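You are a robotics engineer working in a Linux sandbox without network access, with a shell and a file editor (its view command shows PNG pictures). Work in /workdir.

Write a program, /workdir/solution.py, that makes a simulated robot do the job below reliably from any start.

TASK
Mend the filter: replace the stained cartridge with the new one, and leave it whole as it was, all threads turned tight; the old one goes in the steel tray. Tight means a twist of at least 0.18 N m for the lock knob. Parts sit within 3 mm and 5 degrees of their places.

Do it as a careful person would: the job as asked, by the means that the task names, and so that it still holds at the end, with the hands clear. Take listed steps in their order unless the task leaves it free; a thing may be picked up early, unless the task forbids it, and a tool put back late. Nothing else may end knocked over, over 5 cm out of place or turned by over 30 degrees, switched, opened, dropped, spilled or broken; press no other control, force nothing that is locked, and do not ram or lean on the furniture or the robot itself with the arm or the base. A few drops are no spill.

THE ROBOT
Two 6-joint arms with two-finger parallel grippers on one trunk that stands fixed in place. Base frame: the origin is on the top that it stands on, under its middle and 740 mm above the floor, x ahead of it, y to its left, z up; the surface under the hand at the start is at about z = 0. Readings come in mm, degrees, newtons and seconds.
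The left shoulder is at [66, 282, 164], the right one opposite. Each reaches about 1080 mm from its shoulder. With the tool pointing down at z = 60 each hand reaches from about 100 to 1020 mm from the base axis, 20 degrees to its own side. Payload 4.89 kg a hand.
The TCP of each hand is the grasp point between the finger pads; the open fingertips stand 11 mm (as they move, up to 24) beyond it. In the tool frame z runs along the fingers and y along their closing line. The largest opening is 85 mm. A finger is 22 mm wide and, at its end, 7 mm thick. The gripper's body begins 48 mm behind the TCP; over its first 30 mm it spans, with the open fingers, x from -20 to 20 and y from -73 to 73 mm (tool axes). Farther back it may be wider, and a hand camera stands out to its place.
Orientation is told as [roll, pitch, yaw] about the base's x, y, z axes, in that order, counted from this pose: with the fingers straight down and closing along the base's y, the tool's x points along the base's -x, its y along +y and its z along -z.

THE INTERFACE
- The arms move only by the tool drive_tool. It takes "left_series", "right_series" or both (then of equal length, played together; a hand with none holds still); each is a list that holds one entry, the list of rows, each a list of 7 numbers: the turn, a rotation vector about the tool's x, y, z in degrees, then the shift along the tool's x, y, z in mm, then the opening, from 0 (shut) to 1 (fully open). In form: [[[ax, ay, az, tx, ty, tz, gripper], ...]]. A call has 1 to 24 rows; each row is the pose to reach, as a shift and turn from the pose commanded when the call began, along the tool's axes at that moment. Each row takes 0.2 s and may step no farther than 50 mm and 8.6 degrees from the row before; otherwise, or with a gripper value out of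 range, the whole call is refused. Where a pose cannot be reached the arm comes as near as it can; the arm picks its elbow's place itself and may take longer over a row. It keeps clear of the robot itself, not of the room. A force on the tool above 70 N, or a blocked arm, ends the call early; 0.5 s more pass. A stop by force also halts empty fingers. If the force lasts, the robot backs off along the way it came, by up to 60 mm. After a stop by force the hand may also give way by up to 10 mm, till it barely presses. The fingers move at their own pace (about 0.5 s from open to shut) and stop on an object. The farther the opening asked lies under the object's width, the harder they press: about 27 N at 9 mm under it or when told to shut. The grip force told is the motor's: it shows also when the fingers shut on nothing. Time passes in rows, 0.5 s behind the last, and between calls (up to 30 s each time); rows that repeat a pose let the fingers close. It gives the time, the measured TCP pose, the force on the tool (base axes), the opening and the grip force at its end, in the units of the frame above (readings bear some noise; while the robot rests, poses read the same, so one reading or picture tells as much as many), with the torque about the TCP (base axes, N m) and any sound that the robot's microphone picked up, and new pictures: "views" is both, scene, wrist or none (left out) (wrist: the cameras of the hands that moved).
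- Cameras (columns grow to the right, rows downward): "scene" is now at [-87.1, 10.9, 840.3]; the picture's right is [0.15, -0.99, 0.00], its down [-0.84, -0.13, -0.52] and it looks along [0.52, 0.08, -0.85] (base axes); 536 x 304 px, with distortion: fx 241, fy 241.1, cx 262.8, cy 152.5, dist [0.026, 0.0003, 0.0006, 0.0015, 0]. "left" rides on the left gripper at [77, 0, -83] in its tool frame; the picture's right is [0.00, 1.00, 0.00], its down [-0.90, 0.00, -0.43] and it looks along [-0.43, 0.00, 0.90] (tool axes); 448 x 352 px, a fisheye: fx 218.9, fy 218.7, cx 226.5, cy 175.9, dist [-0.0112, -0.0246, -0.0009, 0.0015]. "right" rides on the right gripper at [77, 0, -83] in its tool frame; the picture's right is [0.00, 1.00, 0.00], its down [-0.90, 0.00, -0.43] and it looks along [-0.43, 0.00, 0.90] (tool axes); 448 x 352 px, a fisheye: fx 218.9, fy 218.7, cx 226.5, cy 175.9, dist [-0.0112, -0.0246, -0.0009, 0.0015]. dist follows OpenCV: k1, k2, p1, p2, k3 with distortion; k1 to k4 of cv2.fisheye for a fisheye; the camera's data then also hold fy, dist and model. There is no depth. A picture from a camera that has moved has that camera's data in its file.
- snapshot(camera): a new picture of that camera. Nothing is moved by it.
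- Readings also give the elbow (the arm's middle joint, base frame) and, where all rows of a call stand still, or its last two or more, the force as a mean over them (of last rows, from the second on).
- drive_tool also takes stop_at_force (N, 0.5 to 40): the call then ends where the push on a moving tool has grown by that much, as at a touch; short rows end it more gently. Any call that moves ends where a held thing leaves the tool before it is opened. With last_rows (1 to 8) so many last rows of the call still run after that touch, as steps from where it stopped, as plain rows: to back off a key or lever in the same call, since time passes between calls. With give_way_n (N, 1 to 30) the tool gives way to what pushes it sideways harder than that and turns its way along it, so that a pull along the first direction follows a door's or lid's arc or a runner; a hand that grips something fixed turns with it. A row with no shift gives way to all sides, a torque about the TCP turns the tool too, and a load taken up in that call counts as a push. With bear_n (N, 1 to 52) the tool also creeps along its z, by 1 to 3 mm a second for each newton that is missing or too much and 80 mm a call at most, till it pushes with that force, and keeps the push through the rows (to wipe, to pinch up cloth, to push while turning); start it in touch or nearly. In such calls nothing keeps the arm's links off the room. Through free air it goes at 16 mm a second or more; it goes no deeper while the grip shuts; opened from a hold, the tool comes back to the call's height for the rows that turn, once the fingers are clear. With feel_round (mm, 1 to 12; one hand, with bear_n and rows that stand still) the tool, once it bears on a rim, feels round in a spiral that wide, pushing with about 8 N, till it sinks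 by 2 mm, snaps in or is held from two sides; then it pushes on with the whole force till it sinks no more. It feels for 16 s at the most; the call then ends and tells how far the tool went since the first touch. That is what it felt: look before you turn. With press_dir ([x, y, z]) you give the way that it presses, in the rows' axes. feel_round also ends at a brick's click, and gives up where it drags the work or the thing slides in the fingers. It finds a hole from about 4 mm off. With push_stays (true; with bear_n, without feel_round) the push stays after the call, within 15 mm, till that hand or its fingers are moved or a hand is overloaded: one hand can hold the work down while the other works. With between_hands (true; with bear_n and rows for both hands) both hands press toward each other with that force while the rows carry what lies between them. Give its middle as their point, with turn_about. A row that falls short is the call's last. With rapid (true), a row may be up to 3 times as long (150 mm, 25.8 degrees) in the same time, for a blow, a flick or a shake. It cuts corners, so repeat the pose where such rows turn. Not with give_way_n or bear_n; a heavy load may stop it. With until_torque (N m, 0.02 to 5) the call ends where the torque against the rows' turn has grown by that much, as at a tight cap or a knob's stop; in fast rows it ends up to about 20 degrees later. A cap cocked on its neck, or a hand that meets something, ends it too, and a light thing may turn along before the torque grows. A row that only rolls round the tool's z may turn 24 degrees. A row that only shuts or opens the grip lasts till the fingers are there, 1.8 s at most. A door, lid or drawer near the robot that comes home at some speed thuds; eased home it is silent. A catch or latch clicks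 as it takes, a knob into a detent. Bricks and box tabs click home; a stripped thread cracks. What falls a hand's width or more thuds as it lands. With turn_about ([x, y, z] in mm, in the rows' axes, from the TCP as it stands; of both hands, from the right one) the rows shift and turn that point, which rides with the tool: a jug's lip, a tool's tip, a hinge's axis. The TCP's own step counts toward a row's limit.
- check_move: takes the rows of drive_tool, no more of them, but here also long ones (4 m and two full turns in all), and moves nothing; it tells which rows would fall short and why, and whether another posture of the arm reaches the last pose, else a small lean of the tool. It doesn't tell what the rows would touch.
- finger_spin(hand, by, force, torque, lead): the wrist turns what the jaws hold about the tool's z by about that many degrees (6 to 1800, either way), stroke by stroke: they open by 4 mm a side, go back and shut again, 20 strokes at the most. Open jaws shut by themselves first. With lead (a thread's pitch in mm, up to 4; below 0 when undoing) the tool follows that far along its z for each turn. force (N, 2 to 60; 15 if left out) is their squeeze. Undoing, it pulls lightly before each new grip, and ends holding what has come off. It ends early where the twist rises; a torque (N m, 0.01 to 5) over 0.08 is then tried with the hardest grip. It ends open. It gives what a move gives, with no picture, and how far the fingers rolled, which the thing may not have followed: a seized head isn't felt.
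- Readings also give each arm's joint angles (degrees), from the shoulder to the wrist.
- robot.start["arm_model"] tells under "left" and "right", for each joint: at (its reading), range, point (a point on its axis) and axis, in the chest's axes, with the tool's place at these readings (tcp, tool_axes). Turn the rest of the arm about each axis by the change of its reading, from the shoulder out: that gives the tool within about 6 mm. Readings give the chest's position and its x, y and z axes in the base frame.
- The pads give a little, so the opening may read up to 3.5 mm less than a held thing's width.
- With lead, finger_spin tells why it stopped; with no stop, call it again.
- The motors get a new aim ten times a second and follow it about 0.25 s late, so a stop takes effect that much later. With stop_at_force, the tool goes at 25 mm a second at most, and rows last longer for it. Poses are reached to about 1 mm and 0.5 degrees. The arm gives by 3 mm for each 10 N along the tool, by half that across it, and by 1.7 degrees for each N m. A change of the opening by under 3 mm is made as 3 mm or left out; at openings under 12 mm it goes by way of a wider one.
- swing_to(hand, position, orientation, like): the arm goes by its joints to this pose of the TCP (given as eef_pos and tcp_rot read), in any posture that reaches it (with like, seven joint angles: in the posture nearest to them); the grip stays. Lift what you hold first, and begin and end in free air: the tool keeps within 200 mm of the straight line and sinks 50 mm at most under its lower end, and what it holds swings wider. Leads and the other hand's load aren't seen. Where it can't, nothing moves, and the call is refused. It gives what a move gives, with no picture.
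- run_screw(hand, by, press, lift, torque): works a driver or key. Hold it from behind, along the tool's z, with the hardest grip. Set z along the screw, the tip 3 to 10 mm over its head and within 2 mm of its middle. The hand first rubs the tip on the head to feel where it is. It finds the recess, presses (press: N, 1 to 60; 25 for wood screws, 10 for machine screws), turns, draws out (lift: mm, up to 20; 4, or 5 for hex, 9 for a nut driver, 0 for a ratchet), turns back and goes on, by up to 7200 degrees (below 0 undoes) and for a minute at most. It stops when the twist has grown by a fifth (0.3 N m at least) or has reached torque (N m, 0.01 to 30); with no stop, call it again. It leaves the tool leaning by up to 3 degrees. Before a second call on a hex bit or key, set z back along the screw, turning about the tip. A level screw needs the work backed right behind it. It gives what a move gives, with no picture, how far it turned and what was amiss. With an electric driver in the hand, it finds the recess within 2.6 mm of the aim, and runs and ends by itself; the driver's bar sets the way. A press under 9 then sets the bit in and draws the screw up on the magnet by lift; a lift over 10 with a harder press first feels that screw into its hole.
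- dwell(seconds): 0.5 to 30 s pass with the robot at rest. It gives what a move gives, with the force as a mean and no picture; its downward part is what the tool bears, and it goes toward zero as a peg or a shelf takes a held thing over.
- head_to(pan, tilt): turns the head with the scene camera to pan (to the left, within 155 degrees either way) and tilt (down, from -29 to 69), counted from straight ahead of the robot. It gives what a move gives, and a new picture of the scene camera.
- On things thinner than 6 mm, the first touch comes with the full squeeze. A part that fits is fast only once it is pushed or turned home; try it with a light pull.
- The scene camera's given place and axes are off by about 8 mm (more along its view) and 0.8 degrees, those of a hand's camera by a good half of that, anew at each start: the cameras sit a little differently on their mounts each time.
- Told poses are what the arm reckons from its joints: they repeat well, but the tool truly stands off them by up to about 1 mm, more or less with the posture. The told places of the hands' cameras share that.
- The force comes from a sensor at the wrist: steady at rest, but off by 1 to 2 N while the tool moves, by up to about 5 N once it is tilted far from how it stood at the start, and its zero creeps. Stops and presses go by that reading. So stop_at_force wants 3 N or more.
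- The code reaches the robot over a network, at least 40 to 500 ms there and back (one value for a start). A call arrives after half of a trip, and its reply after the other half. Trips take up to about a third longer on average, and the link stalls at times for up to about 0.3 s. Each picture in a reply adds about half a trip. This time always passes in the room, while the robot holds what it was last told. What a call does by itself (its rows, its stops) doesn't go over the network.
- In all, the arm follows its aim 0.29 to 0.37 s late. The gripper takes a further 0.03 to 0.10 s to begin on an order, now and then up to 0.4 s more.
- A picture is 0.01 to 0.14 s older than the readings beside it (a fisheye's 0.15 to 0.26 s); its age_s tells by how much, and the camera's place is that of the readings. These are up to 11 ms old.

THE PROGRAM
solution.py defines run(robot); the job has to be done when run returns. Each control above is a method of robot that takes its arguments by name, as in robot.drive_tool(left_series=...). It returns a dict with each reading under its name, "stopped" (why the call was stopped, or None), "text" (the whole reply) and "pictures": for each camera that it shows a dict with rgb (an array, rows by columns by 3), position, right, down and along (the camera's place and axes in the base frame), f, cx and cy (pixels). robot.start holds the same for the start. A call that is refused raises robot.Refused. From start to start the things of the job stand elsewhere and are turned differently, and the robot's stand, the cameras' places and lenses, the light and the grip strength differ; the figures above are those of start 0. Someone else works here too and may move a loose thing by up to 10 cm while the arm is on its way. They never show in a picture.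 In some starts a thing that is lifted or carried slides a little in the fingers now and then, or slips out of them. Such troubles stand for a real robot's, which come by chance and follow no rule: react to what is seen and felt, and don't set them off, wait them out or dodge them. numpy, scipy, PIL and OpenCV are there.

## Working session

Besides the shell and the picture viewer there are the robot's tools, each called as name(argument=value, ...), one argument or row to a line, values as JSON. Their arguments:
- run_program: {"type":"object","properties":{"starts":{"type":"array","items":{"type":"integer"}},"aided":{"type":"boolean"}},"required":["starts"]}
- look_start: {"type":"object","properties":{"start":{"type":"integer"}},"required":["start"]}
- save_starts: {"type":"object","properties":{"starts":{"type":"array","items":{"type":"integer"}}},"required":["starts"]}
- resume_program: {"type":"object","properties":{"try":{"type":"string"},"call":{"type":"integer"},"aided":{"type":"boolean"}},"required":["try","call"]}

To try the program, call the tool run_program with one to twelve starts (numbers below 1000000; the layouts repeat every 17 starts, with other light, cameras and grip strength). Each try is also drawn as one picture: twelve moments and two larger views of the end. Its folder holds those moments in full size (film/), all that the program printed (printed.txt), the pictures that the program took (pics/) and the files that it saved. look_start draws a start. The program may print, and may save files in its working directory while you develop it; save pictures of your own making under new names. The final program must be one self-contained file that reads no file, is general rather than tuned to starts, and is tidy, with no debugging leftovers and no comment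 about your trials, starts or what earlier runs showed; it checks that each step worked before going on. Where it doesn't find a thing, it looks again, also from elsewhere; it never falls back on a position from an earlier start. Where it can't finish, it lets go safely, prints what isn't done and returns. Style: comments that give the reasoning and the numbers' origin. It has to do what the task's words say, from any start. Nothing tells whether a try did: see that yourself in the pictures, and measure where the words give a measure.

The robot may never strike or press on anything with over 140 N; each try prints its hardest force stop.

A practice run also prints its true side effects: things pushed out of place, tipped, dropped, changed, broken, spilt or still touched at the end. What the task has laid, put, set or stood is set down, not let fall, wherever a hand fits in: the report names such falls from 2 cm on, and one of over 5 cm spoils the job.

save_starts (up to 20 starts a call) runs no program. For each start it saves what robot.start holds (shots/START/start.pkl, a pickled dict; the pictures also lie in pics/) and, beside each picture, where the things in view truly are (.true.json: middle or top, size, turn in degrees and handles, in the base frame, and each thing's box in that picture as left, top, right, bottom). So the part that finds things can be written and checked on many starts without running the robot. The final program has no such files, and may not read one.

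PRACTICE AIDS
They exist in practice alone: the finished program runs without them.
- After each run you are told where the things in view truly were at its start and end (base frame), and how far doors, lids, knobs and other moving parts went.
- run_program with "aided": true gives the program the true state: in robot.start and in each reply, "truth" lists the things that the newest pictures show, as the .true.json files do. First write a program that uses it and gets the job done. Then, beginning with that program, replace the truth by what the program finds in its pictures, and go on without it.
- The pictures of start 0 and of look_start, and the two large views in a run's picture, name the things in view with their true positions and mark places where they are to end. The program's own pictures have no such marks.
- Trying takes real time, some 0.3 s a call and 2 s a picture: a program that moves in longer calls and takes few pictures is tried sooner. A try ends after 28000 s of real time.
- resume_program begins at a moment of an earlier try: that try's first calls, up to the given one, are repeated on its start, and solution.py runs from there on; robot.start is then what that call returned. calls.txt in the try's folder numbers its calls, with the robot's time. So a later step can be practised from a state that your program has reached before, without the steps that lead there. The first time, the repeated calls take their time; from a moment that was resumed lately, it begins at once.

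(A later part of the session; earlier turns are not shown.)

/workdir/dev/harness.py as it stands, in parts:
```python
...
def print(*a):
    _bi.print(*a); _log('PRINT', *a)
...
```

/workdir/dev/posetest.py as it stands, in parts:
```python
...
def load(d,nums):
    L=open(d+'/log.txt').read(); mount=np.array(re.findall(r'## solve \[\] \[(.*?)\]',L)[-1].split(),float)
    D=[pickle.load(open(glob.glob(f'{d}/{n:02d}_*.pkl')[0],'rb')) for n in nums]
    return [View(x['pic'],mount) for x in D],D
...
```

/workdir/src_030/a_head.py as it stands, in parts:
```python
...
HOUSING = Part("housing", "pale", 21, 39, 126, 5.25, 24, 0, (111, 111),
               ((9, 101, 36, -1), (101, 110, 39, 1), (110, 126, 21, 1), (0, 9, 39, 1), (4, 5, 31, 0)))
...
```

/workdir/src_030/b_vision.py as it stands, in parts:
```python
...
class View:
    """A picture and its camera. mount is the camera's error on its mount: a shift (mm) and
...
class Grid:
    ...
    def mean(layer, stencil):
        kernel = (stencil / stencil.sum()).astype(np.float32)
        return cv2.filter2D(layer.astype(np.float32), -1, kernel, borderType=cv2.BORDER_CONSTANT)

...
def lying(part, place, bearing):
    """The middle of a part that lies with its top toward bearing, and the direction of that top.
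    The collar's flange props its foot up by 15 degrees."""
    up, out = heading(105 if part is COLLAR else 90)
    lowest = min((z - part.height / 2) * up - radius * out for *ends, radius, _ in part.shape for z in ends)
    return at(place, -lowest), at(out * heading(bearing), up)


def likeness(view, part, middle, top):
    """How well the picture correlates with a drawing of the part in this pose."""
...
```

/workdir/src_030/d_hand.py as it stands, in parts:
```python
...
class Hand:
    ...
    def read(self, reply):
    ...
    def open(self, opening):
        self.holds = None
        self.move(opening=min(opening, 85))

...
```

run_program(
  starts=[63,64,65,66,67,68,69,70,71,72,73,74],
)

```text
start 63: the program ran to its end; ended at 675 s after 301 calls; force stops 0; side effects: none; picture: runs/033_start63/film.png
truly, at the start (base frame, mm): new cartridge middle [279.0, -79.0, 38.0], turned 43.0 degrees; filter housing middle [355.0, 70.0, 87.0], turned -90.0 degrees; lock knob middle [355.0, 70.0, 159.0], turned -90.0 degrees; stained cartridge middle [355.0, 70.0, 70.0], turned -90.0 degrees; filter scrap top [263.0, 280.0, 4.0], turned -75.0 degrees; leaflet middle [572.0, 24.0, 133.0], turned -99.0 degrees; cup peg middle [385.0, 600.0, 48.0], turned 90.0 degrees; cup peg middle [385.0, 675.0, 48.0], turned 90.0 degrees; cup peg middle [320.0, 600.0, 48.0], turned 90.0 degrees; enamel dish middle [415.0, -305.0, 25.0], turned -90.0 degrees; cup peg middle [320.0, 675.0, 48.0], turned 90.0 degrees
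truly, at the end (base frame, mm): new cartridge middle [356.0, 70.0, 70.0], turned 44.0 degrees; filter housing middle [355.0, 70.0, 87.0], turned -90.0 degrees; lock knob middle [355.0, 70.0, 159.0], turned -135.0 degrees; stained cartridge middle [262.0, 283.0, 42.0], turned -90.0 degrees; filter scrap top [263.0, 280.0, 4.0], turned -75.0 degrees; leaflet middle [572.0, 24.0, 133.0], turned -99.0 degrees; steel tray middle [263.0, 280.0, 14.0], turned -75.0 degrees; leaflet middle [614.0, -520.0, 133.0], turned -90.0 degrees; enamel dish middle [415.0, -305.0, 25.0], turned -90.0 degrees; press frame middle [395.0, -520.0, 62.0], turned -90.0 degrees; cucumber piece middle [306.0, -305.0, 21.0], turned -90.0 degrees; cucumber piece middle [244.0, -305.0, 21.0], turned -90.0 degrees
Done: the filter is whole and tight, with the new cartridge in it and the old one in the tray.

start 64: the program ran to its end; ended at 703 s after 366 calls; force stops 0; side effects: none; picture: runs/033_start64/film.png
truly, at the start (base frame, mm): new cartridge middle [220.0, 316.0, 38.0], turned 166.0 degrees; filter housing middle [305.0, 470.0, 87.0], turned -90.0 degrees; sealing collar middle [305.0, 470.0, 116.0], turned -90.0 degrees; lock knob middle [305.0, 470.0, 159.0], turned -90.0 degrees; stained cartridge middle [305.0, 470.0, 70.0], turned -90.0 degrees; filter scrap top [263.0, 671.0, 4.0], turned -55.0 degrees; chopstick cup middle [180.0, 1070.0, 40.0], turned -90.0 degrees; cup peg middle [270.0, 1075.0, 48.0], turned 90.0 degrees; enamel dish middle [365.0, 95.0, 25.0], turned -90.0 degrees; cup peg middle [335.0, 1075.0, 48.0], turned 90.0 degrees; cup peg middle [270.0, 1000.0, 48.0], turned 90.0 degrees; cup divider middle [150.0, 985.0, 47.0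], turned -90.0 degrees; cucumber piece middle [256.0, 95.0, 21.0], turned -90.0 degrees; leaflet middle [564.0, -120.0, 133.0], turned -90.0 degrees; scourer dish middle [80.0, 1075.0, 14.0], turned 90.0 degrees; cup peg middle [335.0, 1000.0, 48.0], turned 90.0 degrees
truly, at the end (base frame, mm): new cartridge middle [305.0, 470.0, 70.0], turned 16.0 degrees; filter housing middle [305.0, 470.0, 87.0], turned -90.0 degrees; lock knob middle [305.0, 470.0, 159.0], turned 177.0 degrees; stained cartridge middle [263.0, 668.0, 42.0], turned -90.0 degrees; filter scrap top [263.0, 671.0, 4.0], turned -55.0 degrees; leaflet middle [528.0, 611.0, 133.0], turned -82.0 degrees; steel tray middle [263.0, 671.0, 14.0], turned -55.0 degrees; leaflet middle [564.0, -120.0, 133.0], turned -90.0 degrees; press frame middle [345.0, -120.0, 62.0], turned -90.0 degrees; enamel dish middle [365.0, 95.0, 25.0], turned -90.0 degrees; cucumber piece middle [256.0, 95.0, 21.0], turned -90.0 degrees; yoke bar middle [210.0, -120.0, 8.0], turned -90.0 degrees; cucumber piece middle [194.0, 95.0, 21.0], turned -90.0 degrees; bamboo board middle [225.0, 95.0, 5.0], turned -90.0 degrees
Done: the filter is whole and tight, with the new cartridge in it and the old one in the tray.

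start 65: the program ran to its end; ended at 615 s after 301 calls; force stops 0; side effects: none; picture: runs/033_start65/film.png
truly, at the start (base frame, mm): new cartridge middle [325.0, -196.0, 38.0], turned -90.0 degrees; filter housing middle [355.0, 70.0, 87.0], turned -90.0 degrees; lock knob middle [355.0, 70.0, 159.0], turned -90.0 degrees; stained cartridge middle [355.0, 70.0, 70.0], turned -90.0 degrees; filter scrap top [217.0, 167.0, 4.0], turned -94.0 degrees; leaflet middle [571.0, 19.0, 133.0], turned -91.0 degrees
truly, at the end (base frame, mm): new cartridge middle [355.0, 70.0, 70.0], turned 0.0 degrees; filter housing middle [354.0, 70.0, 87.0], turned -90.0 degrees; lock knob middle [355.0, 70.0, 159.0], turned -135.0 degrees; stained cartridge middle [211.0, 172.0, 42.0], turned -90.0 degrees; filter scrap top [217.0, 167.0, 4.0], turned -94.0 degrees; leaflet middle [571.0, 19.0, 133.0], turned -91.0 degrees; steel tray middle [217.0, 167.0, 14.0], turned -94.0 degrees; leaflet middle [614.0, -520.0, 133.0], turned -90.0 degrees; press frame middle [395.0, -520.0, 62.0], turned -90.0 degrees; enamel dish middle [415.0, -305.0, 25.0], turned -90.0 degrees; cucumber piece middle [306.0, -305.0, 21.0], turned -90.0 degrees; cucumber piece middle [244.0, -305.0, 21.0], turned -90.0 degrees
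Done: the filter is whole and tight, with the new cartridge in it and the old one in the tray.

start 66: the program ran to its end; ended at 681 s after 305 calls; force stops 0; side effects: none; picture: runs/033_start66/film.png
truly, at the start (base frame, mm): new cartridge middle [351.0, -66.0, 38.0], turned -72.0 degrees; filter housing middle [355.0, 70.0, 87.0], turned -90.0 degrees; lock knob middle [355.0, 70.0, 159.0], turned -90.0 degrees; stained cartridge middle [355.0, 70.0, 70.0], turned -90.0 degrees; filter scrap top [318.0, 220.0, 4.0], turned -80.0 degrees; leaflet middle [566.0, 171.0, 133.0], turned -88.0 degrees; enamel dish middle [415.0, -305.0, 25.0], turned -90.0 degrees
truly, at the end (base frame, mm): new cartridge middle [355.0, 70.0, 70.0], turned -72.0 degrees; filter housing middle [355.0, 69.0, 87.0], turned -90.0 degrees; lock knob middle [355.0, 70.0, 159.0], turned -138.0 degrees; stained cartridge middle [315.0, 219.0, 42.0], turned -90.0 degrees; filter scrap top [318.0, 220.0, 4.0], turned -80.0 degrees; leaflet middle [566.0, 171.0, 133.0], turned -88.0 degrees; steel tray middle [318.0, 220.0, 14.0], turned -80.0 degrees; leaflet middle [614.0, -520.0, 133.0], turned -90.0 degrees; enamel dish middle [415.0, -305.0, 25.0], turned -90.0 degrees; press frame middle [395.0, -520.0, 62.0], turned -90.0 degrees; cucumber piece middle [306.0, -305.0, 21.0], turned -90.0 degrees; cucumber piece middle [244.0, -305.0, 21.0], turned -90.0 degrees
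Done: the filter is whole and tight, with the new cartridge in it and the old one in the tray.

start 67: the program ran to its end; ended at 694 s after 344 calls; force stops 0; side effects: none; picture: runs/033_start67/film.png
truly, at the start (base frame, mm): new cartridge middle [363.0, -60.0, 38.0], turned -48.0 degrees; filter housing middle [355.0, 70.0, 87.0], turned -90.0 degrees; lock knob middle [355.0, 70.0, 159.0], turned -90.0 degrees; stained cartridge middle [355.0, 70.0, 70.0], turned -90.0 degrees; filter scrap top [223.0, 186.0, 4.0], turned -87.0 degrees; leaflet middle [598.0, 94.0, 133.0], turned -87.0 degrees
truly, at the end (base frame, mm): new cartridge middle [355.0, 70.0, 70.0], turned -47.0 degrees; filter housing middle [355.0, 69.0, 87.0], turned -90.0 degrees; lock knob middle [355.0, 70.0, 159.0], turned -136.0 degrees; stained cartridge middle [216.0, 187.0, 42.0], turned -90.0 degrees; filter scrap top [223.0, 186.0, 4.0], turned -87.0 degrees; leaflet middle [598.0, 94.0, 133.0], turned -87.0 degrees; steel tray middle [223.0, 186.0, 14.0], turned -87.0 degrees; cucumber piece middle [306.0, -305.0, 21.0], turned -90.0 degrees; leaflet middle [614.0, -520.0, 133.0], turned -90.0 degrees; enamel dish middle [415.0, -305.0, 25.0], turned -90.0 degrees; press frame middle [395.0, -520.0, 62.0], turned -90.0 degrees; cucumber piece middle [244.0, -305.0, 21.0], turned -90.0 degrees
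Trying again: the sealing collar slipped out of the fingers.
  found sealing c [ 279. -145.    9.] None None
Done: the filter is whole and tight, with the new cartridge in it and the old one in the tray.

start 68: the program ran to its end; ended at 1183 s after 540 calls; force stops 0; side effects: none; picture: runs/033_start68/film.png
truly, at the start (base frame, mm): new cartridge middle [388.0, -69.0, 38.0], turned 160.0 degrees; filter housing middle [355.0, 70.0, 87.0], turned -90.0 degrees; lock knob middle [355.0, 70.0, 159.0], turned -90.0 degrees; stained cartridge middle [355.0, 70.0, 70.0], turned -90.0 degrees; filter scrap top [415.0, 242.0, 4.0], turned -86.0 degrees; leaflet middle [600.0, 51.0, 133.0], turned -89.0 degrees; steel tray middle [415.0, 242.0, 14.0], turned -86.0 degrees; enamel dish middle [415.0, -305.0, 25.0], turned -90.0 degrees; cup peg middle [385.0, 600.0, 48.0], turned 90.0 degrees
truly, at the end (base frame, mm): new cartridge middle [355.0, 70.0, 70.0], turned 145.0 degrees; filter housing middle [198.0, 262.0, 38.0], turned -175.0 degrees; sealing collar middle [355.0, 70.0, 116.0], turned -90.0 degrees; lock knob middle [264.0, -51.0, 9.0], turned -106.0 degrees; stained cartridge middle [417.0, 241.0, 42.0], turned -90.0 degrees; filter scrap top [415.0, 242.0, 4.0], turned -86.0 degrees; steel tray middle [415.0, 242.0, 14.0], turned -86.0 degrees; leaflet middle [614.0, -520.0, 133.0], turned -90.0 degrees; enamel dish middle [415.0, -305.0, 25.0], turned -90.0 degrees; press frame middle [395.0, -520.0, 62.0], turned -90.0 degrees; leaflet middle [600.0, 51.0, 133.0], turned -89.0 degrees; cucumber piece middle [306.0, -305.0, 21.0], turned -90.0 degrees
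Trying again: the housing slipped out of the fingers.
  found housing [198. 200.  39.] [ 0. -1.  0.] None
Trying again: the fallen housing isn't between the fingers.
  found housing [202. 207.  39.] [ 0. -1.  0.] None
Trying again: the fallen housing isn't between the fingers.
  found housing [202. 214.  39.] [ 0. -1.  0.] None
Trying again: the fallen housing isn't between the fingers.
  found housing [201. 220.  39.] [ 0. -1.  0.] None
Trying again: the fallen housing isn't between the fingers.
  found housing [202. 226.  39.] [ 0. -1.  0.] None
Trying again: the fallen housing isn't between the fingers.
  found housing [201. 234.  39.] [ 0.1 -1.   0. ] None
Trying again: the fallen housing isn't between the fingers.
  found housing [199. 242.  39.] [ 0.1 -1.   0. ] None
Trying again: the fallen housing isn't between the fingers.
Stopped: it keeps going amiss. Not done: put on the housing; screw the lock knob tight.

start 69: the program ran to its end; ended at 601 s after 301 calls; force stops 0; side effects: none; picture: runs/033_start69/film.png
truly, at the start (base frame, mm): new cartridge middle [207.0, 19.0, 38.0], turned 9.0 degrees; filter housing middle [355.0, 70.0, 87.0], turned -90.0 degrees; lock knob middle [355.0, 70.0, 159.0], turned -90.0 degrees; stained cartridge middle [355.0, 70.0, 70.0], turned -90.0 degrees; filter scrap top [339.0, 294.0, 4.0], turned -83.0 degrees; leaflet middle [569.0, 208.0, 133.0], turned -93.0 degrees
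truly, at the end (base frame, mm): new cartridge middle [355.0, 70.0, 70.0], turned 13.0 degrees; filter housing middle [355.0, 70.0, 87.0], turned -90.0 degrees; lock knob middle [355.0, 70.0, 159.0], turned -136.0 degrees; stained cartridge middle [331.0, 295.0, 42.0], turned -90.0 degrees; filter scrap top [339.0, 294.0, 4.0], turned -83.0 degrees; leaflet middle [569.0, 208.0, 133.0], turned -93.0 degrees; steel tray middle [339.0, 294.0, 14.0], turned -83.0 degrees; cucumber piece middle [306.0, -305.0, 21.0], turned -90.0 degrees; leaflet middle [614.0, -520.0, 133.0], turned -90.0 degrees; enamel dish middle [415.0, -305.0, 25.0], turned -90.0 degrees; press frame middle [395.0, -520.0, 62.0], turned -90.0 degrees; cucumber piece middle [244.0, -305.0, 21.0], turned -90.0 degrees
Done: the filter is whole and tight, with the new cartridge in it and the old one in the tray.

start 70: the program ran to its end; ended at 1024 s after 440 calls; force stops 0; side effects: none; picture: runs/033_start70/film.png
truly, at the start (base frame, mm): new cartridge middle [379.0, -68.0, 38.0], turned -26.0 degrees; filter housing middle [355.0, 70.0, 87.0], turned -90.0 degrees; lock knob middle [355.0, 70.0, 159.0], turned -90.0 degrees; stained cartridge middle [355.0, 70.0, 70.0], turned -90.0 degrees; filter scrap top [409.0, 236.0, 4.0], turned -94.0 degrees; leaflet middle [596.0, 151.0, 133.0], turned -89.0 degrees; steel tray middle [409.0, 236.0, 14.0], turned -94.0 degrees; cup peg middle [385.0, 600.0, 48.0], turned 90.0 degrees; enamel dish middle [415.0, -305.0, 25.0], turned -90.0 degrees
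truly, at the end (base frame, mm): new cartridge middle [356.0, 70.0, 70.0], turned 108.0 degrees; filter housing middle [355.0, 70.0, 87.0], turned -90.0 degrees; lock knob middle [355.0, 70.0, 159.0], turned -128.0 degrees; stained cartridge middle [407.0, 238.0, 42.0], turned -90.0 degrees; filter scrap top [409.0, 236.0, 4.0], turned -94.0 degrees; steel tray middle [409.0, 236.0, 14.0], turned -94.0 degrees; leaflet middle [596.0, 151.0, 133.0], turned -89.0 degrees; leaflet middle [614.0, -520.0, 133.0], turned -90.0 degrees; enamel dish middle [415.0, -305.0, 25.0], turned -90.0 degrees; press frame middle [395.0, -520.0, 62.0], turned -90.0 degrees; cucumber piece middle [306.0, -305.0, 21.0], turned -90.0 degrees; cucumber piece middle [244.0, -305.0, 21.0], turned -90.0 degrees
Trying again: the lock knob slipped out of the fingers.
  found lock knob [264. -51.   9.] None None
Trying again: the new cartridge slipped out of the fingers.
  found new cartr [314. -70.  27.] [-0.4  0.9  0. ] None
  found new cartr [ 206. -155.   27.] [1.  0.1 0. ] None
  found new cartr [410. -84.  38.] None None
Done: the filter is whole and tight, with the new cartridge in it and the old one in the tray.

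start 71: the program ran to its end; ended at 618 s after 303 calls; force stops 0; side effects: none; picture: runs/033_start71/film.png
truly, at the start (base frame, mm): new cartridge middle [309.0, 360.0, 38.0], turned 13.0 degrees; filter housing middle [355.0, 570.0, 87.0], turned -90.0 degrees; lock knob middle [355.0, 570.0, 159.0], turned -90.0 degrees; stained cartridge middle [355.0, 570.0, 70.0], turned -90.0 degrees; filter scrap top [227.0, 651.0, 4.0], turned -94.0 degrees; leaflet middle [614.0, -20.0, 133.0], turned -90.0 degrees; press frame middle [395.0, -20.0, 62.0], turned -90.0 degrees; cup divider middle [200.0, 1085.0, 47.0], turned -90.0 degrees; enamel dish middle [415.0, 195.0, 25.0], turned -90.0 degrees; cup peg middle [320.0, 1100.0, 48.0], turned 90.0 degrees; cucumber piece middle [306.0, 195.0, 21.0], turned -90.0 degrees; chopstick cup middle [230.0, 1170.0, 40.0], turned -90.0 degrees; cup peg middle [385.0, 1100.0, 48.0], turned 90.0 degrees; yoke bar middle [260.0, -20.0, 8.0], turned -90.0 degrees
truly, at the end (base frame, mm): new cartridge middle [355.0, 570.0, 70.0], turned 14.0 degrees; filter housing middle [355.0, 570.0, 87.0], turned -90.0 degrees; lock knob middle [355.0, 570.0, 159.0], turned 165.0 degrees; stained cartridge middle [219.0, 655.0, 42.0], turned -90.0 degrees; filter scrap top [227.0, 651.0, 4.0], turned -94.0 degrees; steel tray middle [227.0, 651.0, 14.0], turned -94.0 degrees; leaflet middle [606.0, 493.0, 133.0], turned -91.0 degrees; leaflet middle [614.0, -20.0, 133.0], turned -90.0 degrees; press frame middle [395.0, -20.0, 62.0], turned -90.0 degrees; enamel dish middle [415.0, 195.0, 25.0], turned -90.0 degrees; cucumber piece middle [306.0, 195.0, 21.0], turned -90.0 degrees; yoke bar middle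 [260.0, -20.0, 8.0], turned -90.0 degrees; cucumber piece middle [244.0, 195.0, 21.0], turned -90.0 degrees
Done: the filter is whole and tight, with the new cartridge in it and the old one in the tray.

start 72: the program ran to its end; ended at 599 s after 301 calls; force stops 0; side effects: none; picture: runs/033_start72/film.png
truly, at the start (base frame, mm): new cartridge middle [383.0, -87.0, 38.0], turned 68.0 degrees; filter housing middle [355.0, 70.0, 87.0], turned -90.0 degrees; lock knob middle [355.0, 70.0, 159.0], turned -90.0 degrees; stained cartridge middle [355.0, 70.0, 70.0], turned -90.0 degrees; filter scrap top [283.0, 219.0, 4.0], turned -94.0 degrees; leaflet middle [606.0, 92.0, 133.0], turned -88.0 degrees
truly, at the end (base frame, mm): new cartridge middle [355.0, 70.0, 70.0], turned 68.0 degrees; filter housing middle [355.0, 70.0, 87.0], turned -90.0 degrees; lock knob middle [355.0, 70.0, 159.0], turned -132.0 degrees; stained cartridge middle [282.0, 220.0, 42.0], turned -90.0 degrees; filter scrap top [283.0, 219.0, 4.0], turned -94.0 degrees; steel tray middle [283.0, 219.0, 14.0], turned -94.0 degrees; leaflet middle [606.0, 92.0, 133.0], turned -88.0 degrees; leaflet middle [614.0, -520.0, 133.0], turned -90.0 degrees; cucumber piece middle [306.0, -305.0, 21.0], turned -90.0 degrees; press frame middle [395.0, -520.0, 62.0], turned -90.0 degrees; enamel dish middle [415.0, -305.0, 25.0], turned -90.0 degrees; cucumber piece middle [244.0, -305.0, 21.0], turned -90.0 degrees
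Done: the filter is whole and tight, with the new cartridge in it and the old one in the tray.

start 73: the program ran to its end; ended at 733 s after 373 calls; force stops 0; side effects: none; picture: runs/033_start73/film.png
truly, at the start (base frame, mm): new cartridge middle [218.0, 384.0, 38.0], turned -166.0 degrees; filter housing middle [305.0, 520.0, 87.0], turned -90.0 degrees; lock knob middle [305.0, 520.0, 159.0], turned -90.0 degrees; stained cartridge middle [305.0, 520.0, 70.0], turned -90.0 degrees; filter scrap top [227.0, 688.0, 4.0], turned -106.0 degrees; leaflet middle [527.0, 583.0, 133.0], turned -81.0 degrees; leaflet middle [564.0, -70.0, 133.0], turned -90.0 degrees; enamel dish middle [365.0, 145.0, 25.0], turned -90.0 degrees; cucumber piece middle [256.0, 145.0, 21.0], turned -90.0 degrees; press frame middle [345.0, -70.0, 62.0], turned -90.0 degrees; cucumber piece middle [194.0, 145.0, 21.0], turned -90.0 degrees; bamboo board middle [225.0, 145.0, 5.0], turned -90.0 degrees
truly, at the end (base frame, mm): new cartridge middle [304.0, 520.0, 70.0], turned -165.0 degrees; filter housing middle [305.0, 520.0, 87.0], turned -90.0 degrees; lock knob middle [305.0, 520.0, 159.0], turned -174.0 degrees; stained cartridge middle [226.0, 689.0, 42.0], turned -94.0 degrees; filter scrap top [227.0, 688.0, 4.0], turned -106.0 degrees; leaflet middle [527.0, 583.0, 133.0], turned -81.0 degrees; steel tray middle [227.0, 688.0, 14.0], turned -106.0 degrees; leaflet middle [564.0, -70.0, 133.0], turned -90.0 degrees; press frame middle [345.0, -70.0, 62.0], turned -90.0 degrees; enamel dish middle [365.0, 145.0, 25.0], turned -90.0 degrees; cucumber piece middle [256.0, 145.0, 21.0], turned -90.0 degrees; cucumber piece middle [194.0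, 145.0, 21.0], turned -90.0 degrees
Done: the filter is whole and tight, with the new cartridge in it and the old one in the tray.

start 74: the program ran to its end; ended at 633 s after 328 calls; force stops 0; side effects: none; picture: runs/033_start74/film.png
truly, at the start (base frame, mm): new cartridge middle [427.0, -35.0, 38.0], turned 107.0 degrees; filter housing middle [355.0, 70.0, 87.0], turned -90.0 degrees; lock knob middle [355.0, 70.0, 159.0], turned -90.0 degrees; stained cartridge middle [355.0, 70.0, 70.0], turned -90.0 degrees; filter scrap top [278.0, 292.0, 4.0], turned -83.0 degrees; leaflet middle [603.0, 120.0, 133.0], turned -89.0 degrees
truly, at the end (base frame, mm): new cartridge middle [355.0, 70.0, 70.0], turned -148.0 degrees; filter housing middle [355.0, 70.0, 87.0], turned -90.0 degrees; lock knob middle [355.0, 70.0, 159.0], turned -141.0 degrees; stained cartridge middle [270.0, 298.0, 42.0], turned -90.0 degrees; filter scrap top [278.0, 292.0, 4.0], turned -83.0 degrees; leaflet middle [603.0, 120.0, 133.0], turned -89.0 degrees; steel tray middle [278.0, 292.0, 14.0], turned -83.0 degrees; leaflet middle [614.0, -520.0, 133.0], turned -90.0 degrees; enamel dish middle [415.0, -305.0, 25.0], turned -90.0 degrees; press frame middle [395.0, -520.0, 62.0], turned -90.0 degrees; cucumber piece middle [306.0, -305.0, 21.0], turned -90.0 degrees; cucumber piece middle [244.0, -305.0, 21.0], turned -90.0 degrees
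Done: the filter is whole and tight, with the new cartridge in it and the old one in the tray.
```

```bash
cd /workdir; grep -h -o "heard: [a-z, ]*" runs/03[0-3]_start*/log.txt | sort | uniq -c
```

```text
     42 heard: pop
     41 heard: snap
     11 heard: thud
```

```bash
cd /workdir; n=$(grep -n "PRINT Trying again: the housing slipped" runs/033_start68/log.txt | head -1 | cut -d: -f1); sed -n "$((n-14)),$((n+2))p" runs/033_start68/log.txt | cut -c1-200; grep -n -E "grip_fallen|shift_fallen|PRINT" runs/033_start68/log.txt | grep -v can_reach | cut -c1-200 | sed 's/recover\/stand_up\///' | head -24; ls runs/033_start68/*.pkl | tail -32 | xargs -n1 basename | tr '\n' ' '
```

```text
 220 install/pick/close_in/approach/come_to/travel t=442.8 p=[205.6, 153.1, 240.5] r=[-0.1, 0.1, 3.0] F=[0.3, 0.0, 1.1] M=0.01 w=64.0   
 221 install/pick/close_in/approach/come_to/lower t=446.5 p=[206.0, 153.4, 169.1] r=[-0.2, 0.0, 3.0] F=[-0.1, 0.0, 0.7] M=0.0 w=64.0   
 222 install/pick/close_in/approach/look/picture t=447.5 p=[205.9, 153.4, 169.1] r=[-0.2, -0.1, 3.0] F=[-0.1, 0.0, 0.9] M=-0.01 w=64.0   
   PIC 32_install-pick-close_in-approach
   # find_upright [housing [205.57 153.67] 12 0.00] -> [[0.67 [202.57 156.67]]]
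   # fit_hole [housing [205.57 153.67] 126.00] -> [204.22 154.77]
 223 install/pick/close_in t=448.9 p=[204.3, 154.6, 169.1] r=[-0.2, -0.1, 3.0] F=[0.1, 0.0, 0.9] M=0.0 w=64.0   
 224 install/pick/close_in t=451.1 p=[204.1, 154.5, 133.7] r=[-0.2, 0.0, 3.0] F=[0.1, -0.2, 0.8] M=0.01 w=64.0   
 225 install/pick/close_in/grip t=452.8 p=[204.0, 154.4, 133.9] r=[-0.2, -0.1, 3.0] F=[0.0, -0.5, 1.0] M=0.0 w=42.0   
 226 install/pick/close_in/look/picture t=453.8 p=[204.0, 154.4, 133.9] r=[-0.2, -0.1, 3.0] F=[-0.1, -0.6, 0.8] M=0.0 w=42.0   
   PIC 33_install-pick-close_in
   # fit_hole [housing [204.  154.4 133.9] 126.00] -> [204.35 154.68]
   ## close_in [housing Pose([205.57 153.67 132.97],3,0,64)] -0.24 True
 227 install/pick/lift t=456.7 p=[203.7, 155.0, 305.6] r=[0.0, 0.0, 3.0] F=[-0.1, -0.2, 0.3] M=-0.02 w=0.0 stopped in row 10 (left hand): the held thing left the tool; the commanded pose is now the me
PRINT Trying again: the housing slipped out of the fingers.
 228 recover/let_go/open t=457.9 p=[203.7, 155.0, 305.6] r=[0.0, 0.1, 3.0] F=[0.0, -0.2, 0.5] M=-0.03 w=22.0   
 229 recover/let_go t=459.0 p=[203.7, 155.0, 305.6] r=[0.0, 0.1, 3.0] F=[-0.1, -0.4, 0.5] M=-0.02 w=22.0   
336:PRINT Trying again: the housing slipped out of the fingers.
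396:PRINT   found housing [198. 200.  39.] [ 0. -1.  0.] None
398: 268 turn_over/shift_fallen/grip_fallen/come_to/travel t=536.9 p=[212.5, 196.9, 240.1] r=[0.0, 0.1, 92.9] F=[-0.3, -0.2, 0.2] M=-0.02 w=85.2   
399: 269 turn_over/shift_fallen/grip_fallen/come_to/travel t=538.7 p=[200.8, 67.2, 239.2] r=[0.0, -38.1, 90.9] F=[0.6, 0.1, 1.3] M=0.01 w=64.0   
400: 270 turn_over/shift_fallen/grip_fallen/come_to/lower t=547.2 p=[201.2, 67.4, 49.5] r=[0.2, -38.1, 90.9] F=[0.4, -0.1, 1.4] M=0.01 w=64.0   
401: 271 turn_over/shift_fallen/grip_fallen t=550.8 p=[199.9, 136.9, 49.1] r=[0.2, -38.0, 90.9] F=[0.5, -0.7, 1.0] M=0.02 w=64.0   
402: 272 turn_over/shift_fallen/grip_fallen/grip t=552.7 p=[200.0, 136.8, 49.1] r=[0.2, -38.0, 90.9] F=[0.6, -0.6, 1.2] M=0.0 w=0.0   
403: 273 turn_over/shift_fallen/grip_fallen/open t=554.1 p=[199.9, 136.8, 49.0] r=[0.2, -38.0, 90.9] F=[0.6, -0.5, 1.1] M=0.01 w=64.4   
404: 274 turn_over/shift_fallen/grip_fallen t=555.4 p=[200.4, 67.9, 49.6] r=[0.1, -38.1, 90.9] F=[0.5, 0.0, 1.2] M=0.0 w=64.4   
405:PRINT Trying again: the fallen housing isn't between the fingers.
467:PRINT   found housing [202. 207.  39.] [ 0. -1.  0.] None
469: 314 turn_over/shift_fallen/grip_fallen/come_to/travel t=646.3 p=[211.1, 196.1, 239.9] r=[0.0, -0.1, -86.8] F=[-0.4, 0.0, -0.4] M=0.0 w=85.2   
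470: 315 turn_over/shift_fallen/grip_fallen/come_to/travel t=651.8 p=[204.0, 73.6, 239.6] r=[0.2, -38.1, 90.5] F=[0.4, -0.1, 0.9] M=0.01 w=64.4   
471: 316 turn_over/shift_fallen/grip_fallen/come_to/lower t=660.2 p=[203.9, 74.0, 49.5] r=[0.3, -38.1, 90.4] F=[0.4, -0.3, 1.3] M=0.0 w=64.4   
472: 317 turn_over/shift_fallen/grip_fallen t=663.9 p=[202.3, 143.4, 48.8] r=[0.3, -38.1, 90.4] F=[0.2, -0.8, 0.8] M=-0.01 w=64.4   
473: 318 turn_over/shift_fallen/grip_fallen/grip t=665.7 p=[202.7, 144.3, 48.9] r=[0.3, -38.1, 90.4] F=[0.2, -0.7, 0.8] M=-0.02 w=0.0   
474: 319 turn_over/shift_fallen/grip_fallen/open t=667.1 p=[202.7, 144.3, 48.9] r=[0.3, -38.1, 90.4] F=[0.2, -0.6, 0.9] M=-0.01 w=64.4   
475: 320 turn_over/shift_fallen/grip_fallen t=668.4 p=[203.1, 73.4, 48.9] r=[0.2, -38.2, 90.4] F=[0.1, 0.0, 0.6] M=-0.02 w=64.4   
476:PRINT Trying again: the fallen housing isn't between the fingers.
536:PRINT   found housing [202. 214.  39.] [ 0. -1.  0.] None
538: 361 turn_over/shift_fallen/grip_fallen/come_to/travel t=751.9 p=[214.2, 197.7, 240.5] r=[0.1, 0.0, -86.7] F=[-0.5, -0.5, -0.5] M=-0.02 w=84.8   
539: 362 turn_over/shift_fallen/grip_fallen/come_to/travel t=757.3 p=[204.3, 81.3, 240.1] r=[-0.3, -38.0, 91.5] F=[0.3, -0.4, 0.9] M=-0.02 w=64.0   
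540: 363 turn_over/shift_fallen/grip_fallen/come_to/lower t=765.8 p=[204.8, 81.3, 48.8] r=[-0.2, -38.0, 91.3] F=[0.3, -0.5, 1.1] M=-0.01 w=64.0   
541: 364 turn_over/shift_fallen/grip_fallen t=769.4 p=[203.1, 150.9, 48.8] r=[-0.2, -37.9, 91.3] F=[0.5, -1.1, 0.9] M=0.0 w=64.0   
44__up-_search-search-close_views.pkl 45__up-_search-search-close_views.pkl 46__up-_search-search-close_views.pkl 47_ecover-stand_up-_search-search.pkl 48__up-_search-search-close_views.pkl 49__up-_search-search-close_views.pkl 50__up-_search-search-close_views.pkl 51__up-_search-search-close_views.pkl 52__up-_search-search-close_views.pkl 53_ecover-stand_up-_search-search.pkl 54__up-_search-search-close_views.pkl 55__up-_search-search-close_views.pkl 56__up-_search-search-close_views.pkl 57_ecover-stand_up-_search-search.pkl 58__up-_search-search-close_views.pkl 59__up-_search-search-close_views.pkl 60__up-_search-search-close_views.pkl 61__up-_search-search-close_views.pkl 62__up-_search-search-close_views.pkl 63__up-_search-search-close_views.pkl 64_ecover-stand_up-_search-search.pkl 65__up-_search-search-close_views.pkl 66__up-_search-search-close_views.pkl 67__up-_search-search-close_views.pkl 68__up-_search-search-close_views.pkl 69__up-_search-search-close_views.pkl 70_ecover-stand_up-_search-search.pkl 71__up-_search-search-close_views.pkl 72__up-_search-search-close_views.pkl 73__up-_search-search-close_views.pkl 74__up-_search-search-close_views.pkl 75__up-_search-search-close_views.pkl 
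```

View /workdir/runs/033_start68/film.png

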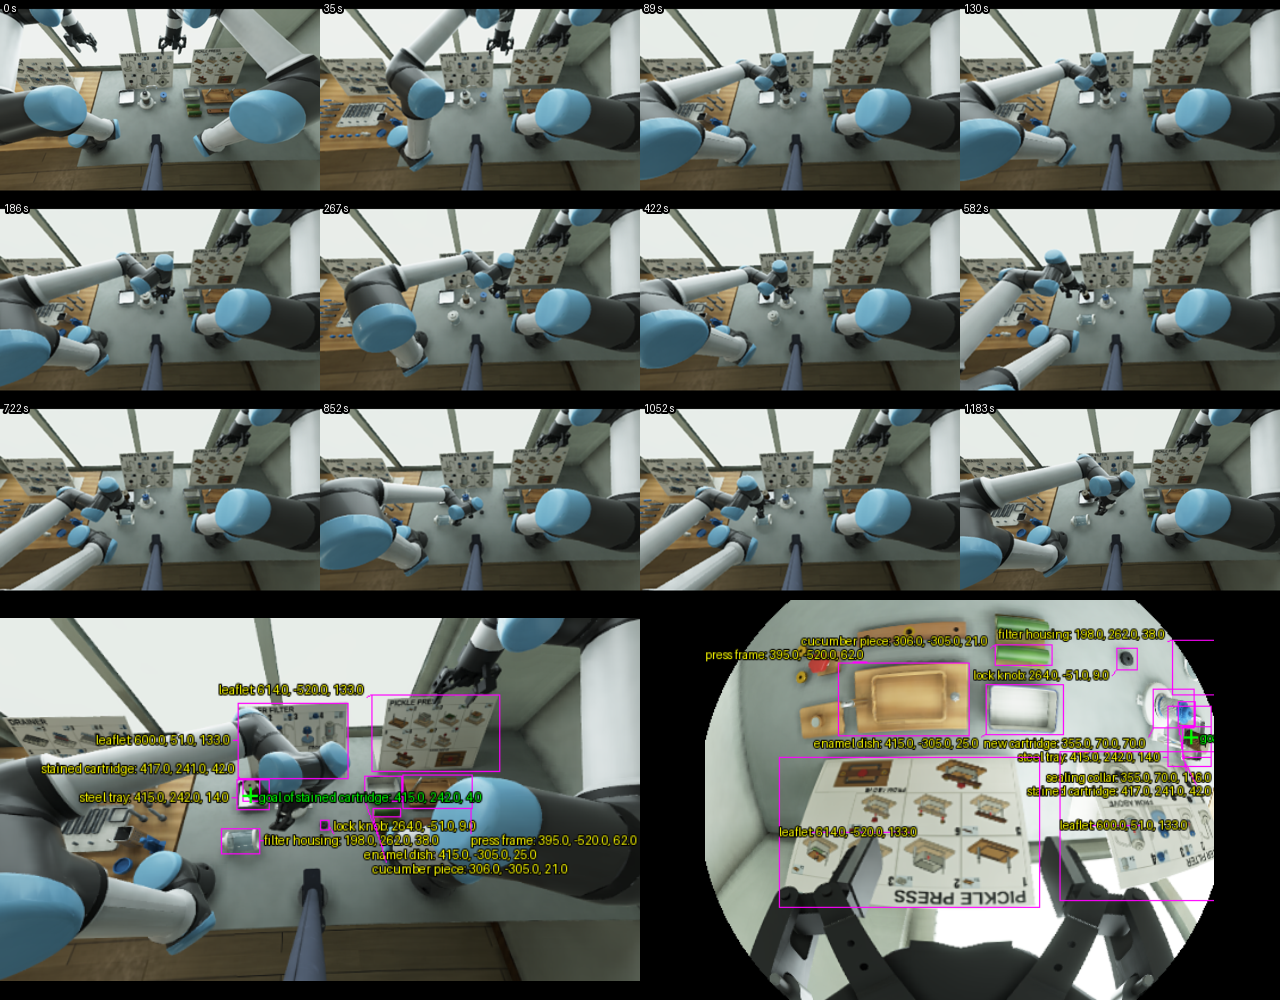

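```bash
cd /workdir; sed -n 340,397p runs/033_start68/log.txt | grep -E "PIC|find_lying|find_upright" | cut -c1-200; cat dev/pm.py | head -30; python dev/pm.py /tmp/a.png 1 3 - runs/033_start68/3[4-9]_*.pkl
```

```text
   PIC 34_ecover-stand_up-_search-search
   # find_upright [housing [122.9  154.88] 260] -> [[0.36 [326.4  265.38]] [0.31 [305.4  263.88]]]
   PIC 35__up-_search-search-close_views
   PIC 36__up-_search-search-close_views
   PIC 37__up-_search-search-close_views
   # find_upright [housing [305.4  263.88] 20 0] -> []
   # find_upright [housing [305.4  263.88] 20 0] -> []
   # find_upright [housing [305.4  263.88] 20 0] -> []
   # find_lying [[] housing <249>] -> [0.67 [199.6  215.97  39.  ] [-0.01  1.    0.  ]]
   PIC 38__up-_search-search-close_views
   PIC 39__up-_search-search-close_views
   # find_upright [housing [199.6  215.97] 20 0] -> []
   # find_upright [housing [199.6  215.97] 20 0] -> []
   # find_lying [[] housing <25>] -> [0.68 [198.47 199.91  39.  ] [ 0.02 -1.    0.  ]]
import sys,pickle,glob,numpy as np,cv2
from PIL import Image, ImageDraw
# pm.py out scale cols crop(u0,v0,u1,v1|-) pkls...
out,sc,cols,crop=sys.argv[1],float(sys.argv[2]),int(sys.argv[3]),sys.argv[4]; ims=[]
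for f in sys.argv[5:]:
    d=pickle.load(open(f,'rb')); im=Image.fromarray(d['pic']['rgb']).rotate(180)
    if crop!='-': im=im.crop(eval(crop))
    im=im.resize((int(im.width*sc),int(im.height*sc)),Image.LANCZOS)
    ImageDraw.Draw(im).text((3,3),f.replace('runs/','')[-34:],fill=(255,255,0)); ims.append(im)
w=max(i.width for i in ims);h=max(i.height for i in ims)
W=Image.new('RGB',(w*min(cols,len(ims)),h*((len(ims)+cols-1)//cols)))
for k,i in enumerate(ims): W.paste(i,(w*(k%cols),h*(k//cols)))
W.save(out)
```

View /tmp/a.png

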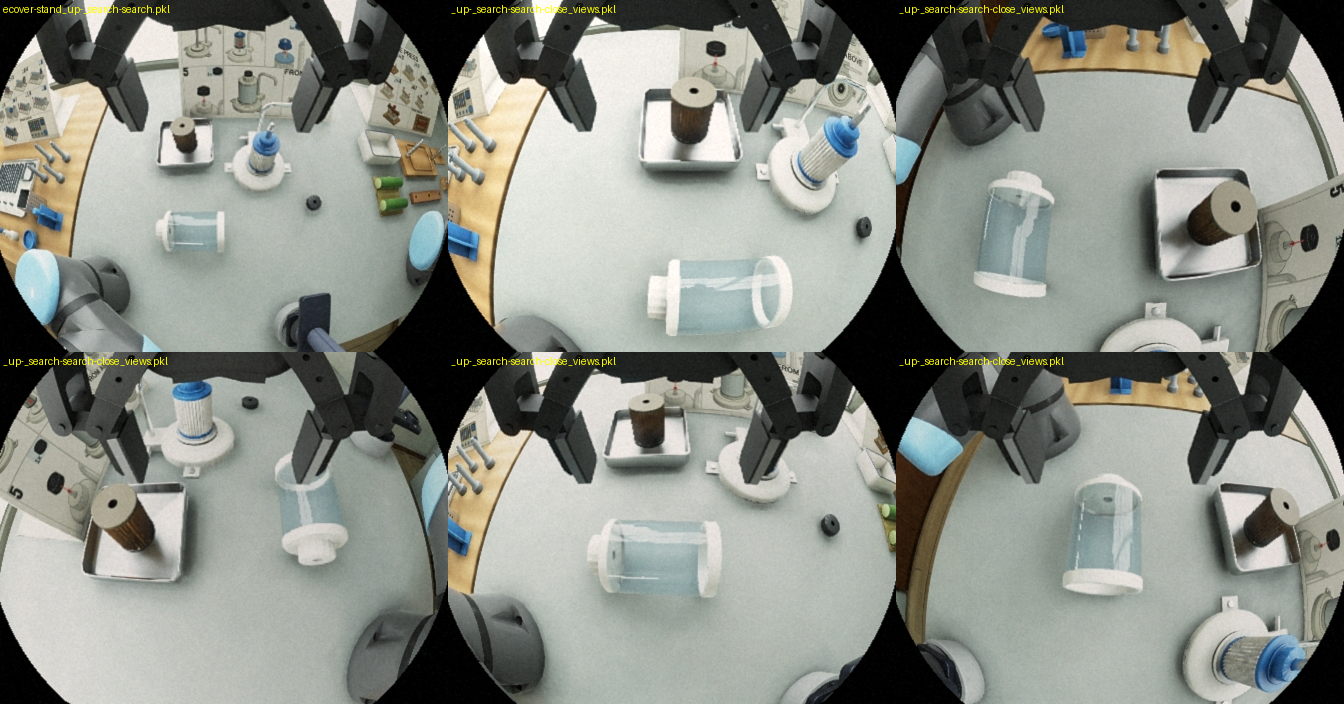

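```bash
cd /workdir; cat dev/maps.py; cat dev/lietest.py; python dev/maps.py /tmp/a.png 3 "glazed:runs/033_start68/3[4-9]_*.pkl"
```

```text
import sys,pickle,numpy as np,re,os
from PIL import Image
exec(''.join(open(f'/workdir/src/{n}.py').read() for n in ['a_head','b_vision']))
# maps.py out cols map:pkl ...
out,cols=sys.argv[1],int(sys.argv[2]); ims=[]
for a in sys.argv[3:]:
    m,f=a.split(':'); import glob; f=glob.glob(f)[0]; v=View(pickle.load(open(f,'rb'))['pic'])
    ims.append(np.vstack([v.rgb[::-1,::-1],np.dstack([getattr(v,m)[::-1,::-1]*255]*3)]).astype(np.uint8))
Image.fromarray(np.hstack(ims)).save(out)
import pickle,glob,numpy as np,re,sys,os,time
from multiprocessing import Pool
exec(''.join(open(f'/workdir/src/{n}.py').read() for n in ['a_head','b_vision','c_bench','d_hand','e_job']))
np.set_printoptions(precision=1,suppress=True)
PARTS={p.name:p for p in (KNOB,COLLAR,HOUSING,OLD,NEW)}
def bench_of(d,truth,part):
    rest,xy,things=pickle.load(open(d+'/bench.pk','rb'))
    b=Bench(xy[0,0]+[330,520],0); b.rest=rest; b.things={'filter':things[0],'tray':things[1]}
    for t in truth:
        for n,p in PARTS.items():
            if t['name'].endswith(n) and p is not part and t['centre'][2]<66 and not t['tilt']: b.set_part(p,np.array(t['centre'][:2]))
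    return b
def one(d):
    L=open(d+'/log.txt').read(); mount=np.array(re.findall(r'## solve \[\] \[(.*?)\]',L)[-1].split(),float)
    pend=[]; out=[]
    for l in L.split('\n'):
        m=re.match(r'   PIC (\S+)',l)
        if m:
            if 'close_views' not in m[1]: pend=[]; far=m[1]
            else: pend.append(m[1])
        m=re.match(r'   # find_lying \[\[\] (.*) <25>\] -> \[(\S+) \[(.*?)\]',l)
        if m:
            part=PARTS[m[1]]
            if os.environ.get("P","") not in part.name: pend=[]; continue
            D=[pickle.load(open(f'{d}/{n}.pkl','rb')) for n in (pend[-3:] + [far])]; pend=[]
            truth=sum([x['truth'] for x in D],[]); b=bench_of(d,truth,part); V=[View(x['pic'],mount) for x in D]
            for v in V: v.known=v.silhouette(b.cylinders(),6)
            c=np.array(m[3].split(),float)[:2]; T=[t for t in truth if t['name'].endswith(part.name)]
            if T and apart(T[0]['centre'],c)<32: c=np.array(T[0]['centre'][:2])+[3,4]
            s,mid,top=find_lying(V,part,Grid(c-10,c+11,5).xy.reshape(-1,2))
            true=T and apart(T[0]['centre'],c)<32 and 60<T[0]['tilt']<120
            out.append((bool(true),part.name[:7],d[5:],len(V),m[2],round(s,2),(mid-T[0]['centre']) if true else mid,top))
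    return out
if __name__=='__main__':
    R=sum(Pool(8).map(one,sum([sorted(glob.glob(a)) for a in sys.argv[1:]],[])),[])
    for r in sorted(R,key=lambda r:(r[1],r[0],r[5])):
        if r[0] or r[5]>0.33: print(*r)
```

View /tmp/a.png

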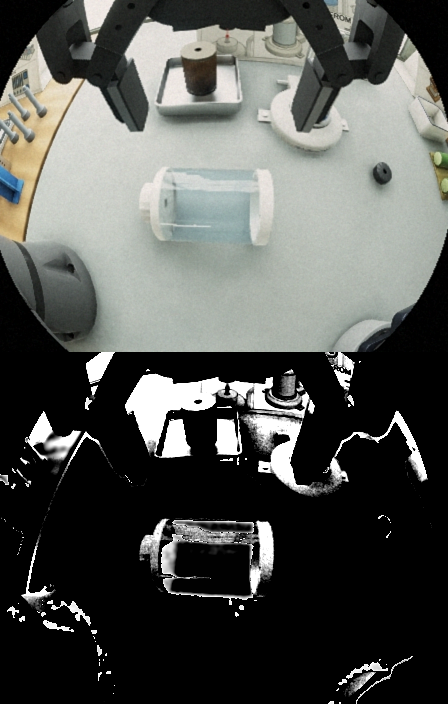

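```bash
cd /workdir; cat > dev/flip.py <<'EOF'
import pickle,glob,numpy as np,re,sys,os
exec(''.join(open(f'/workdir/src/{n}.py').read() for n in ['a_head','b_vision','c_bench','d_hand','e_job']))
np.set_printoptions(precision=2,suppress=True)
d='runs/033_start68'
L=open(d+'/log.txt').read(); mount=np.array(re.findall(r'## solve \[\] \[(.*?)\]',L)[-1].split(),float)
V=[View(pickle.load(open(glob.glob(f'{d}/{n}_*.pkl')[0],'rb'))['pic'],mount) for n in range(34,40)]
def fit(views,state):
    f=lambda s:-np.mean([likeness(v,HOUSING,*lying(HOUSING,s[:2],s[2])) for v in views])
    r=minimize(f,state,method='Nelder-Mead',options={'initial_simplex':np.vstack([state,state+np.diag([5,5,10])]),'maxfev':150})
    return r.x,-r.fun,np.array([likeness(v,HOUSING,*lying(HOUSING,r.x[:2],r.x[2])) for v in V])
for views in (V,[V[0],V[4],V[5]]):
    print(fit(views,np.array([199.,216,90]))); print(fit(views,np.array([199.,200,-90])))
rows=[]
for v in V:
    im=np.dstack([(v.glazed*127+127)]*3).astype(np.uint8).copy()
    rows.append(im[::-1,::-1])
from PIL import Image
Image.fromarray(np.vstack([np.hstack(rows[:3]),np.hstack(rows[3:])])).save('/tmp/a.png')
EOF
python dev/flip.py
```

```text
(array([198.43, 213.42,  90.09]), np.float64(0.6803027987480164), array([0.64, 0.81, 0.7 , 0.74, 0.65, 0.54], dtype=float32))
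(array([197.67, 198.22, -89.39]), np.float64(0.6457871794700623), array([0.63, 0.7 , 0.69, 0.49, 0.68, 0.68], dtype=float32))
(array([198.29, 215.79,  90.92]), np.float64(0.6351180672645569), array([0.67, 0.72, 0.7 , 0.65, 0.65, 0.59], dtype=float32))
(array([198.6 , 199.8 , -88.63]), np.float64(0.6749148964881897), array([0.64, 0.64, 0.69, 0.45, 0.68, 0.71], dtype=float32))
```

View /tmp/a.png

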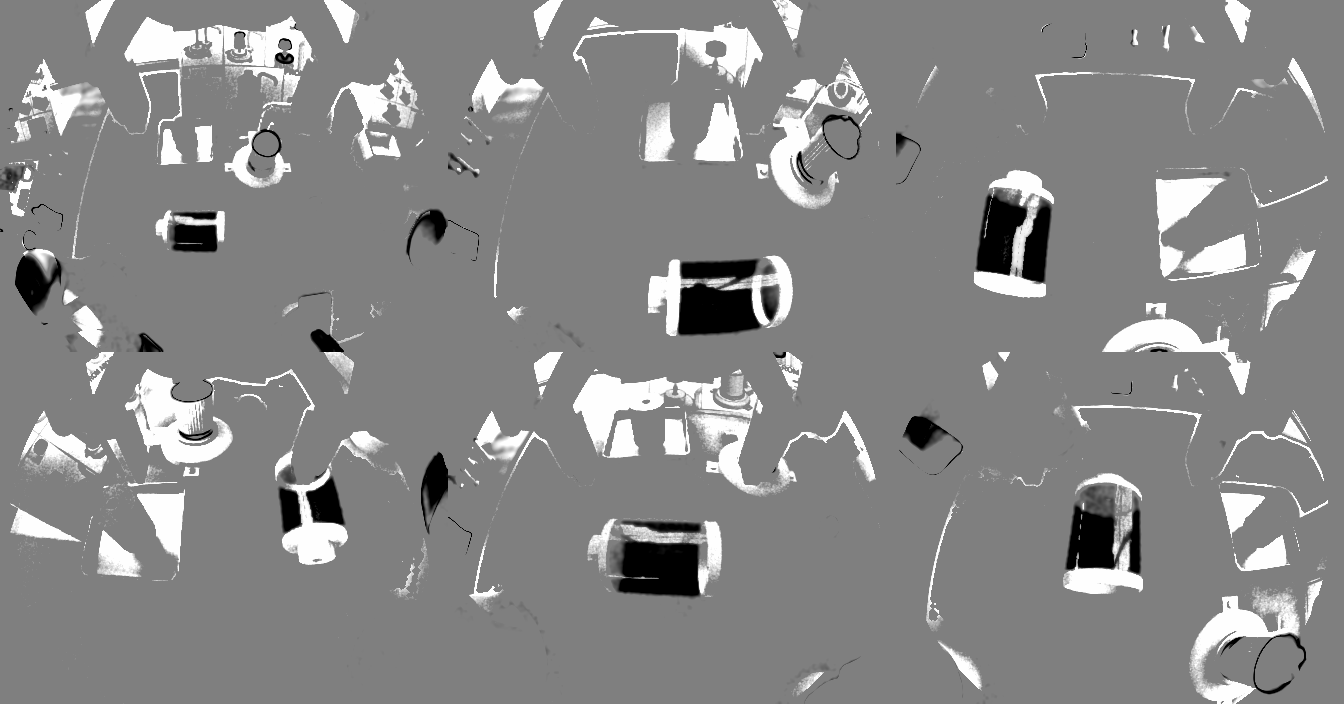

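```bash
cd /workdir; cat > dev/flip_collect.py <<'EOF'
# collects (views, fitted state, truth centre) of lying housings
import pickle,glob,numpy as np,re,sys,os
cases=[]
for d in sorted(glob.glob('runs/02[3-9]_start*')+glob.glob('runs/03*_start*')):
    if not os.path.exists(d+'/log.txt') or not os.path.exists(d+'/bench.pk'): continue
    L=open(d+'/log.txt').read(); ms=re.findall(r'## solve \[\] \[(.*?)\]',L)
    if not ms: continue
    mount=np.array(ms[-1].split(),float); pend=[]; far=None
    for l in L.split('\n'):
        m=re.match(r'   PIC (\S+)',l)
        if m:
            if 'close_views' not in m[1]: pend=[]; far=m[1]
            else: pend.append(m[1])
        m=re.match(r'   # find_lying \[\[\] housing <25>\] -> \[(\S+) \[(.*?)\] \[(.*?)\]',l)
        if re.match(r'   # find_upright',l): last=pend[:]
        if re.match(r'   # find_lying',l) and not m: pend=[]
        if m and pend:
            files=[f'{d}/{n}.pkl' for n in pend[-3:]+[far]]; pend=[]
            if not all(map(os.path.exists,files)): continue
            D=[pickle.load(open(f,'rb')) for f in files]
            T=[t for x in D for t in (x['truth'] or []) if t['name'].endswith('housing')]
            c=np.array(m[2].split(),float); u=np.array(m[3].split(),float)
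            aided=any(x['truth'] for x in D)
            if aided and not (T and np.linalg.norm(np.array(T[0]['centre'])-c)<25 and 80<T[0]['tilt']<100): continue
            if not aided and float(m[1])<0.5: continue
            cases.append(dict(d=d,files=files,mount=mount,c=c,u=u,true=np.array(T[0]['centre']) if T else None))
print(len(cases)); pickle.dump(cases,open('/tmp/flip.pk','wb'))
from collections import Counter; print(Counter(c['d'][5:] for c in cases))
EOF
python dev/flip_collect.py
```

```text
17
Counter({'033_start68': 7, '031_start45': 5, '028_start15': 3, '025_start0': 1, '025_start12': 1})
```

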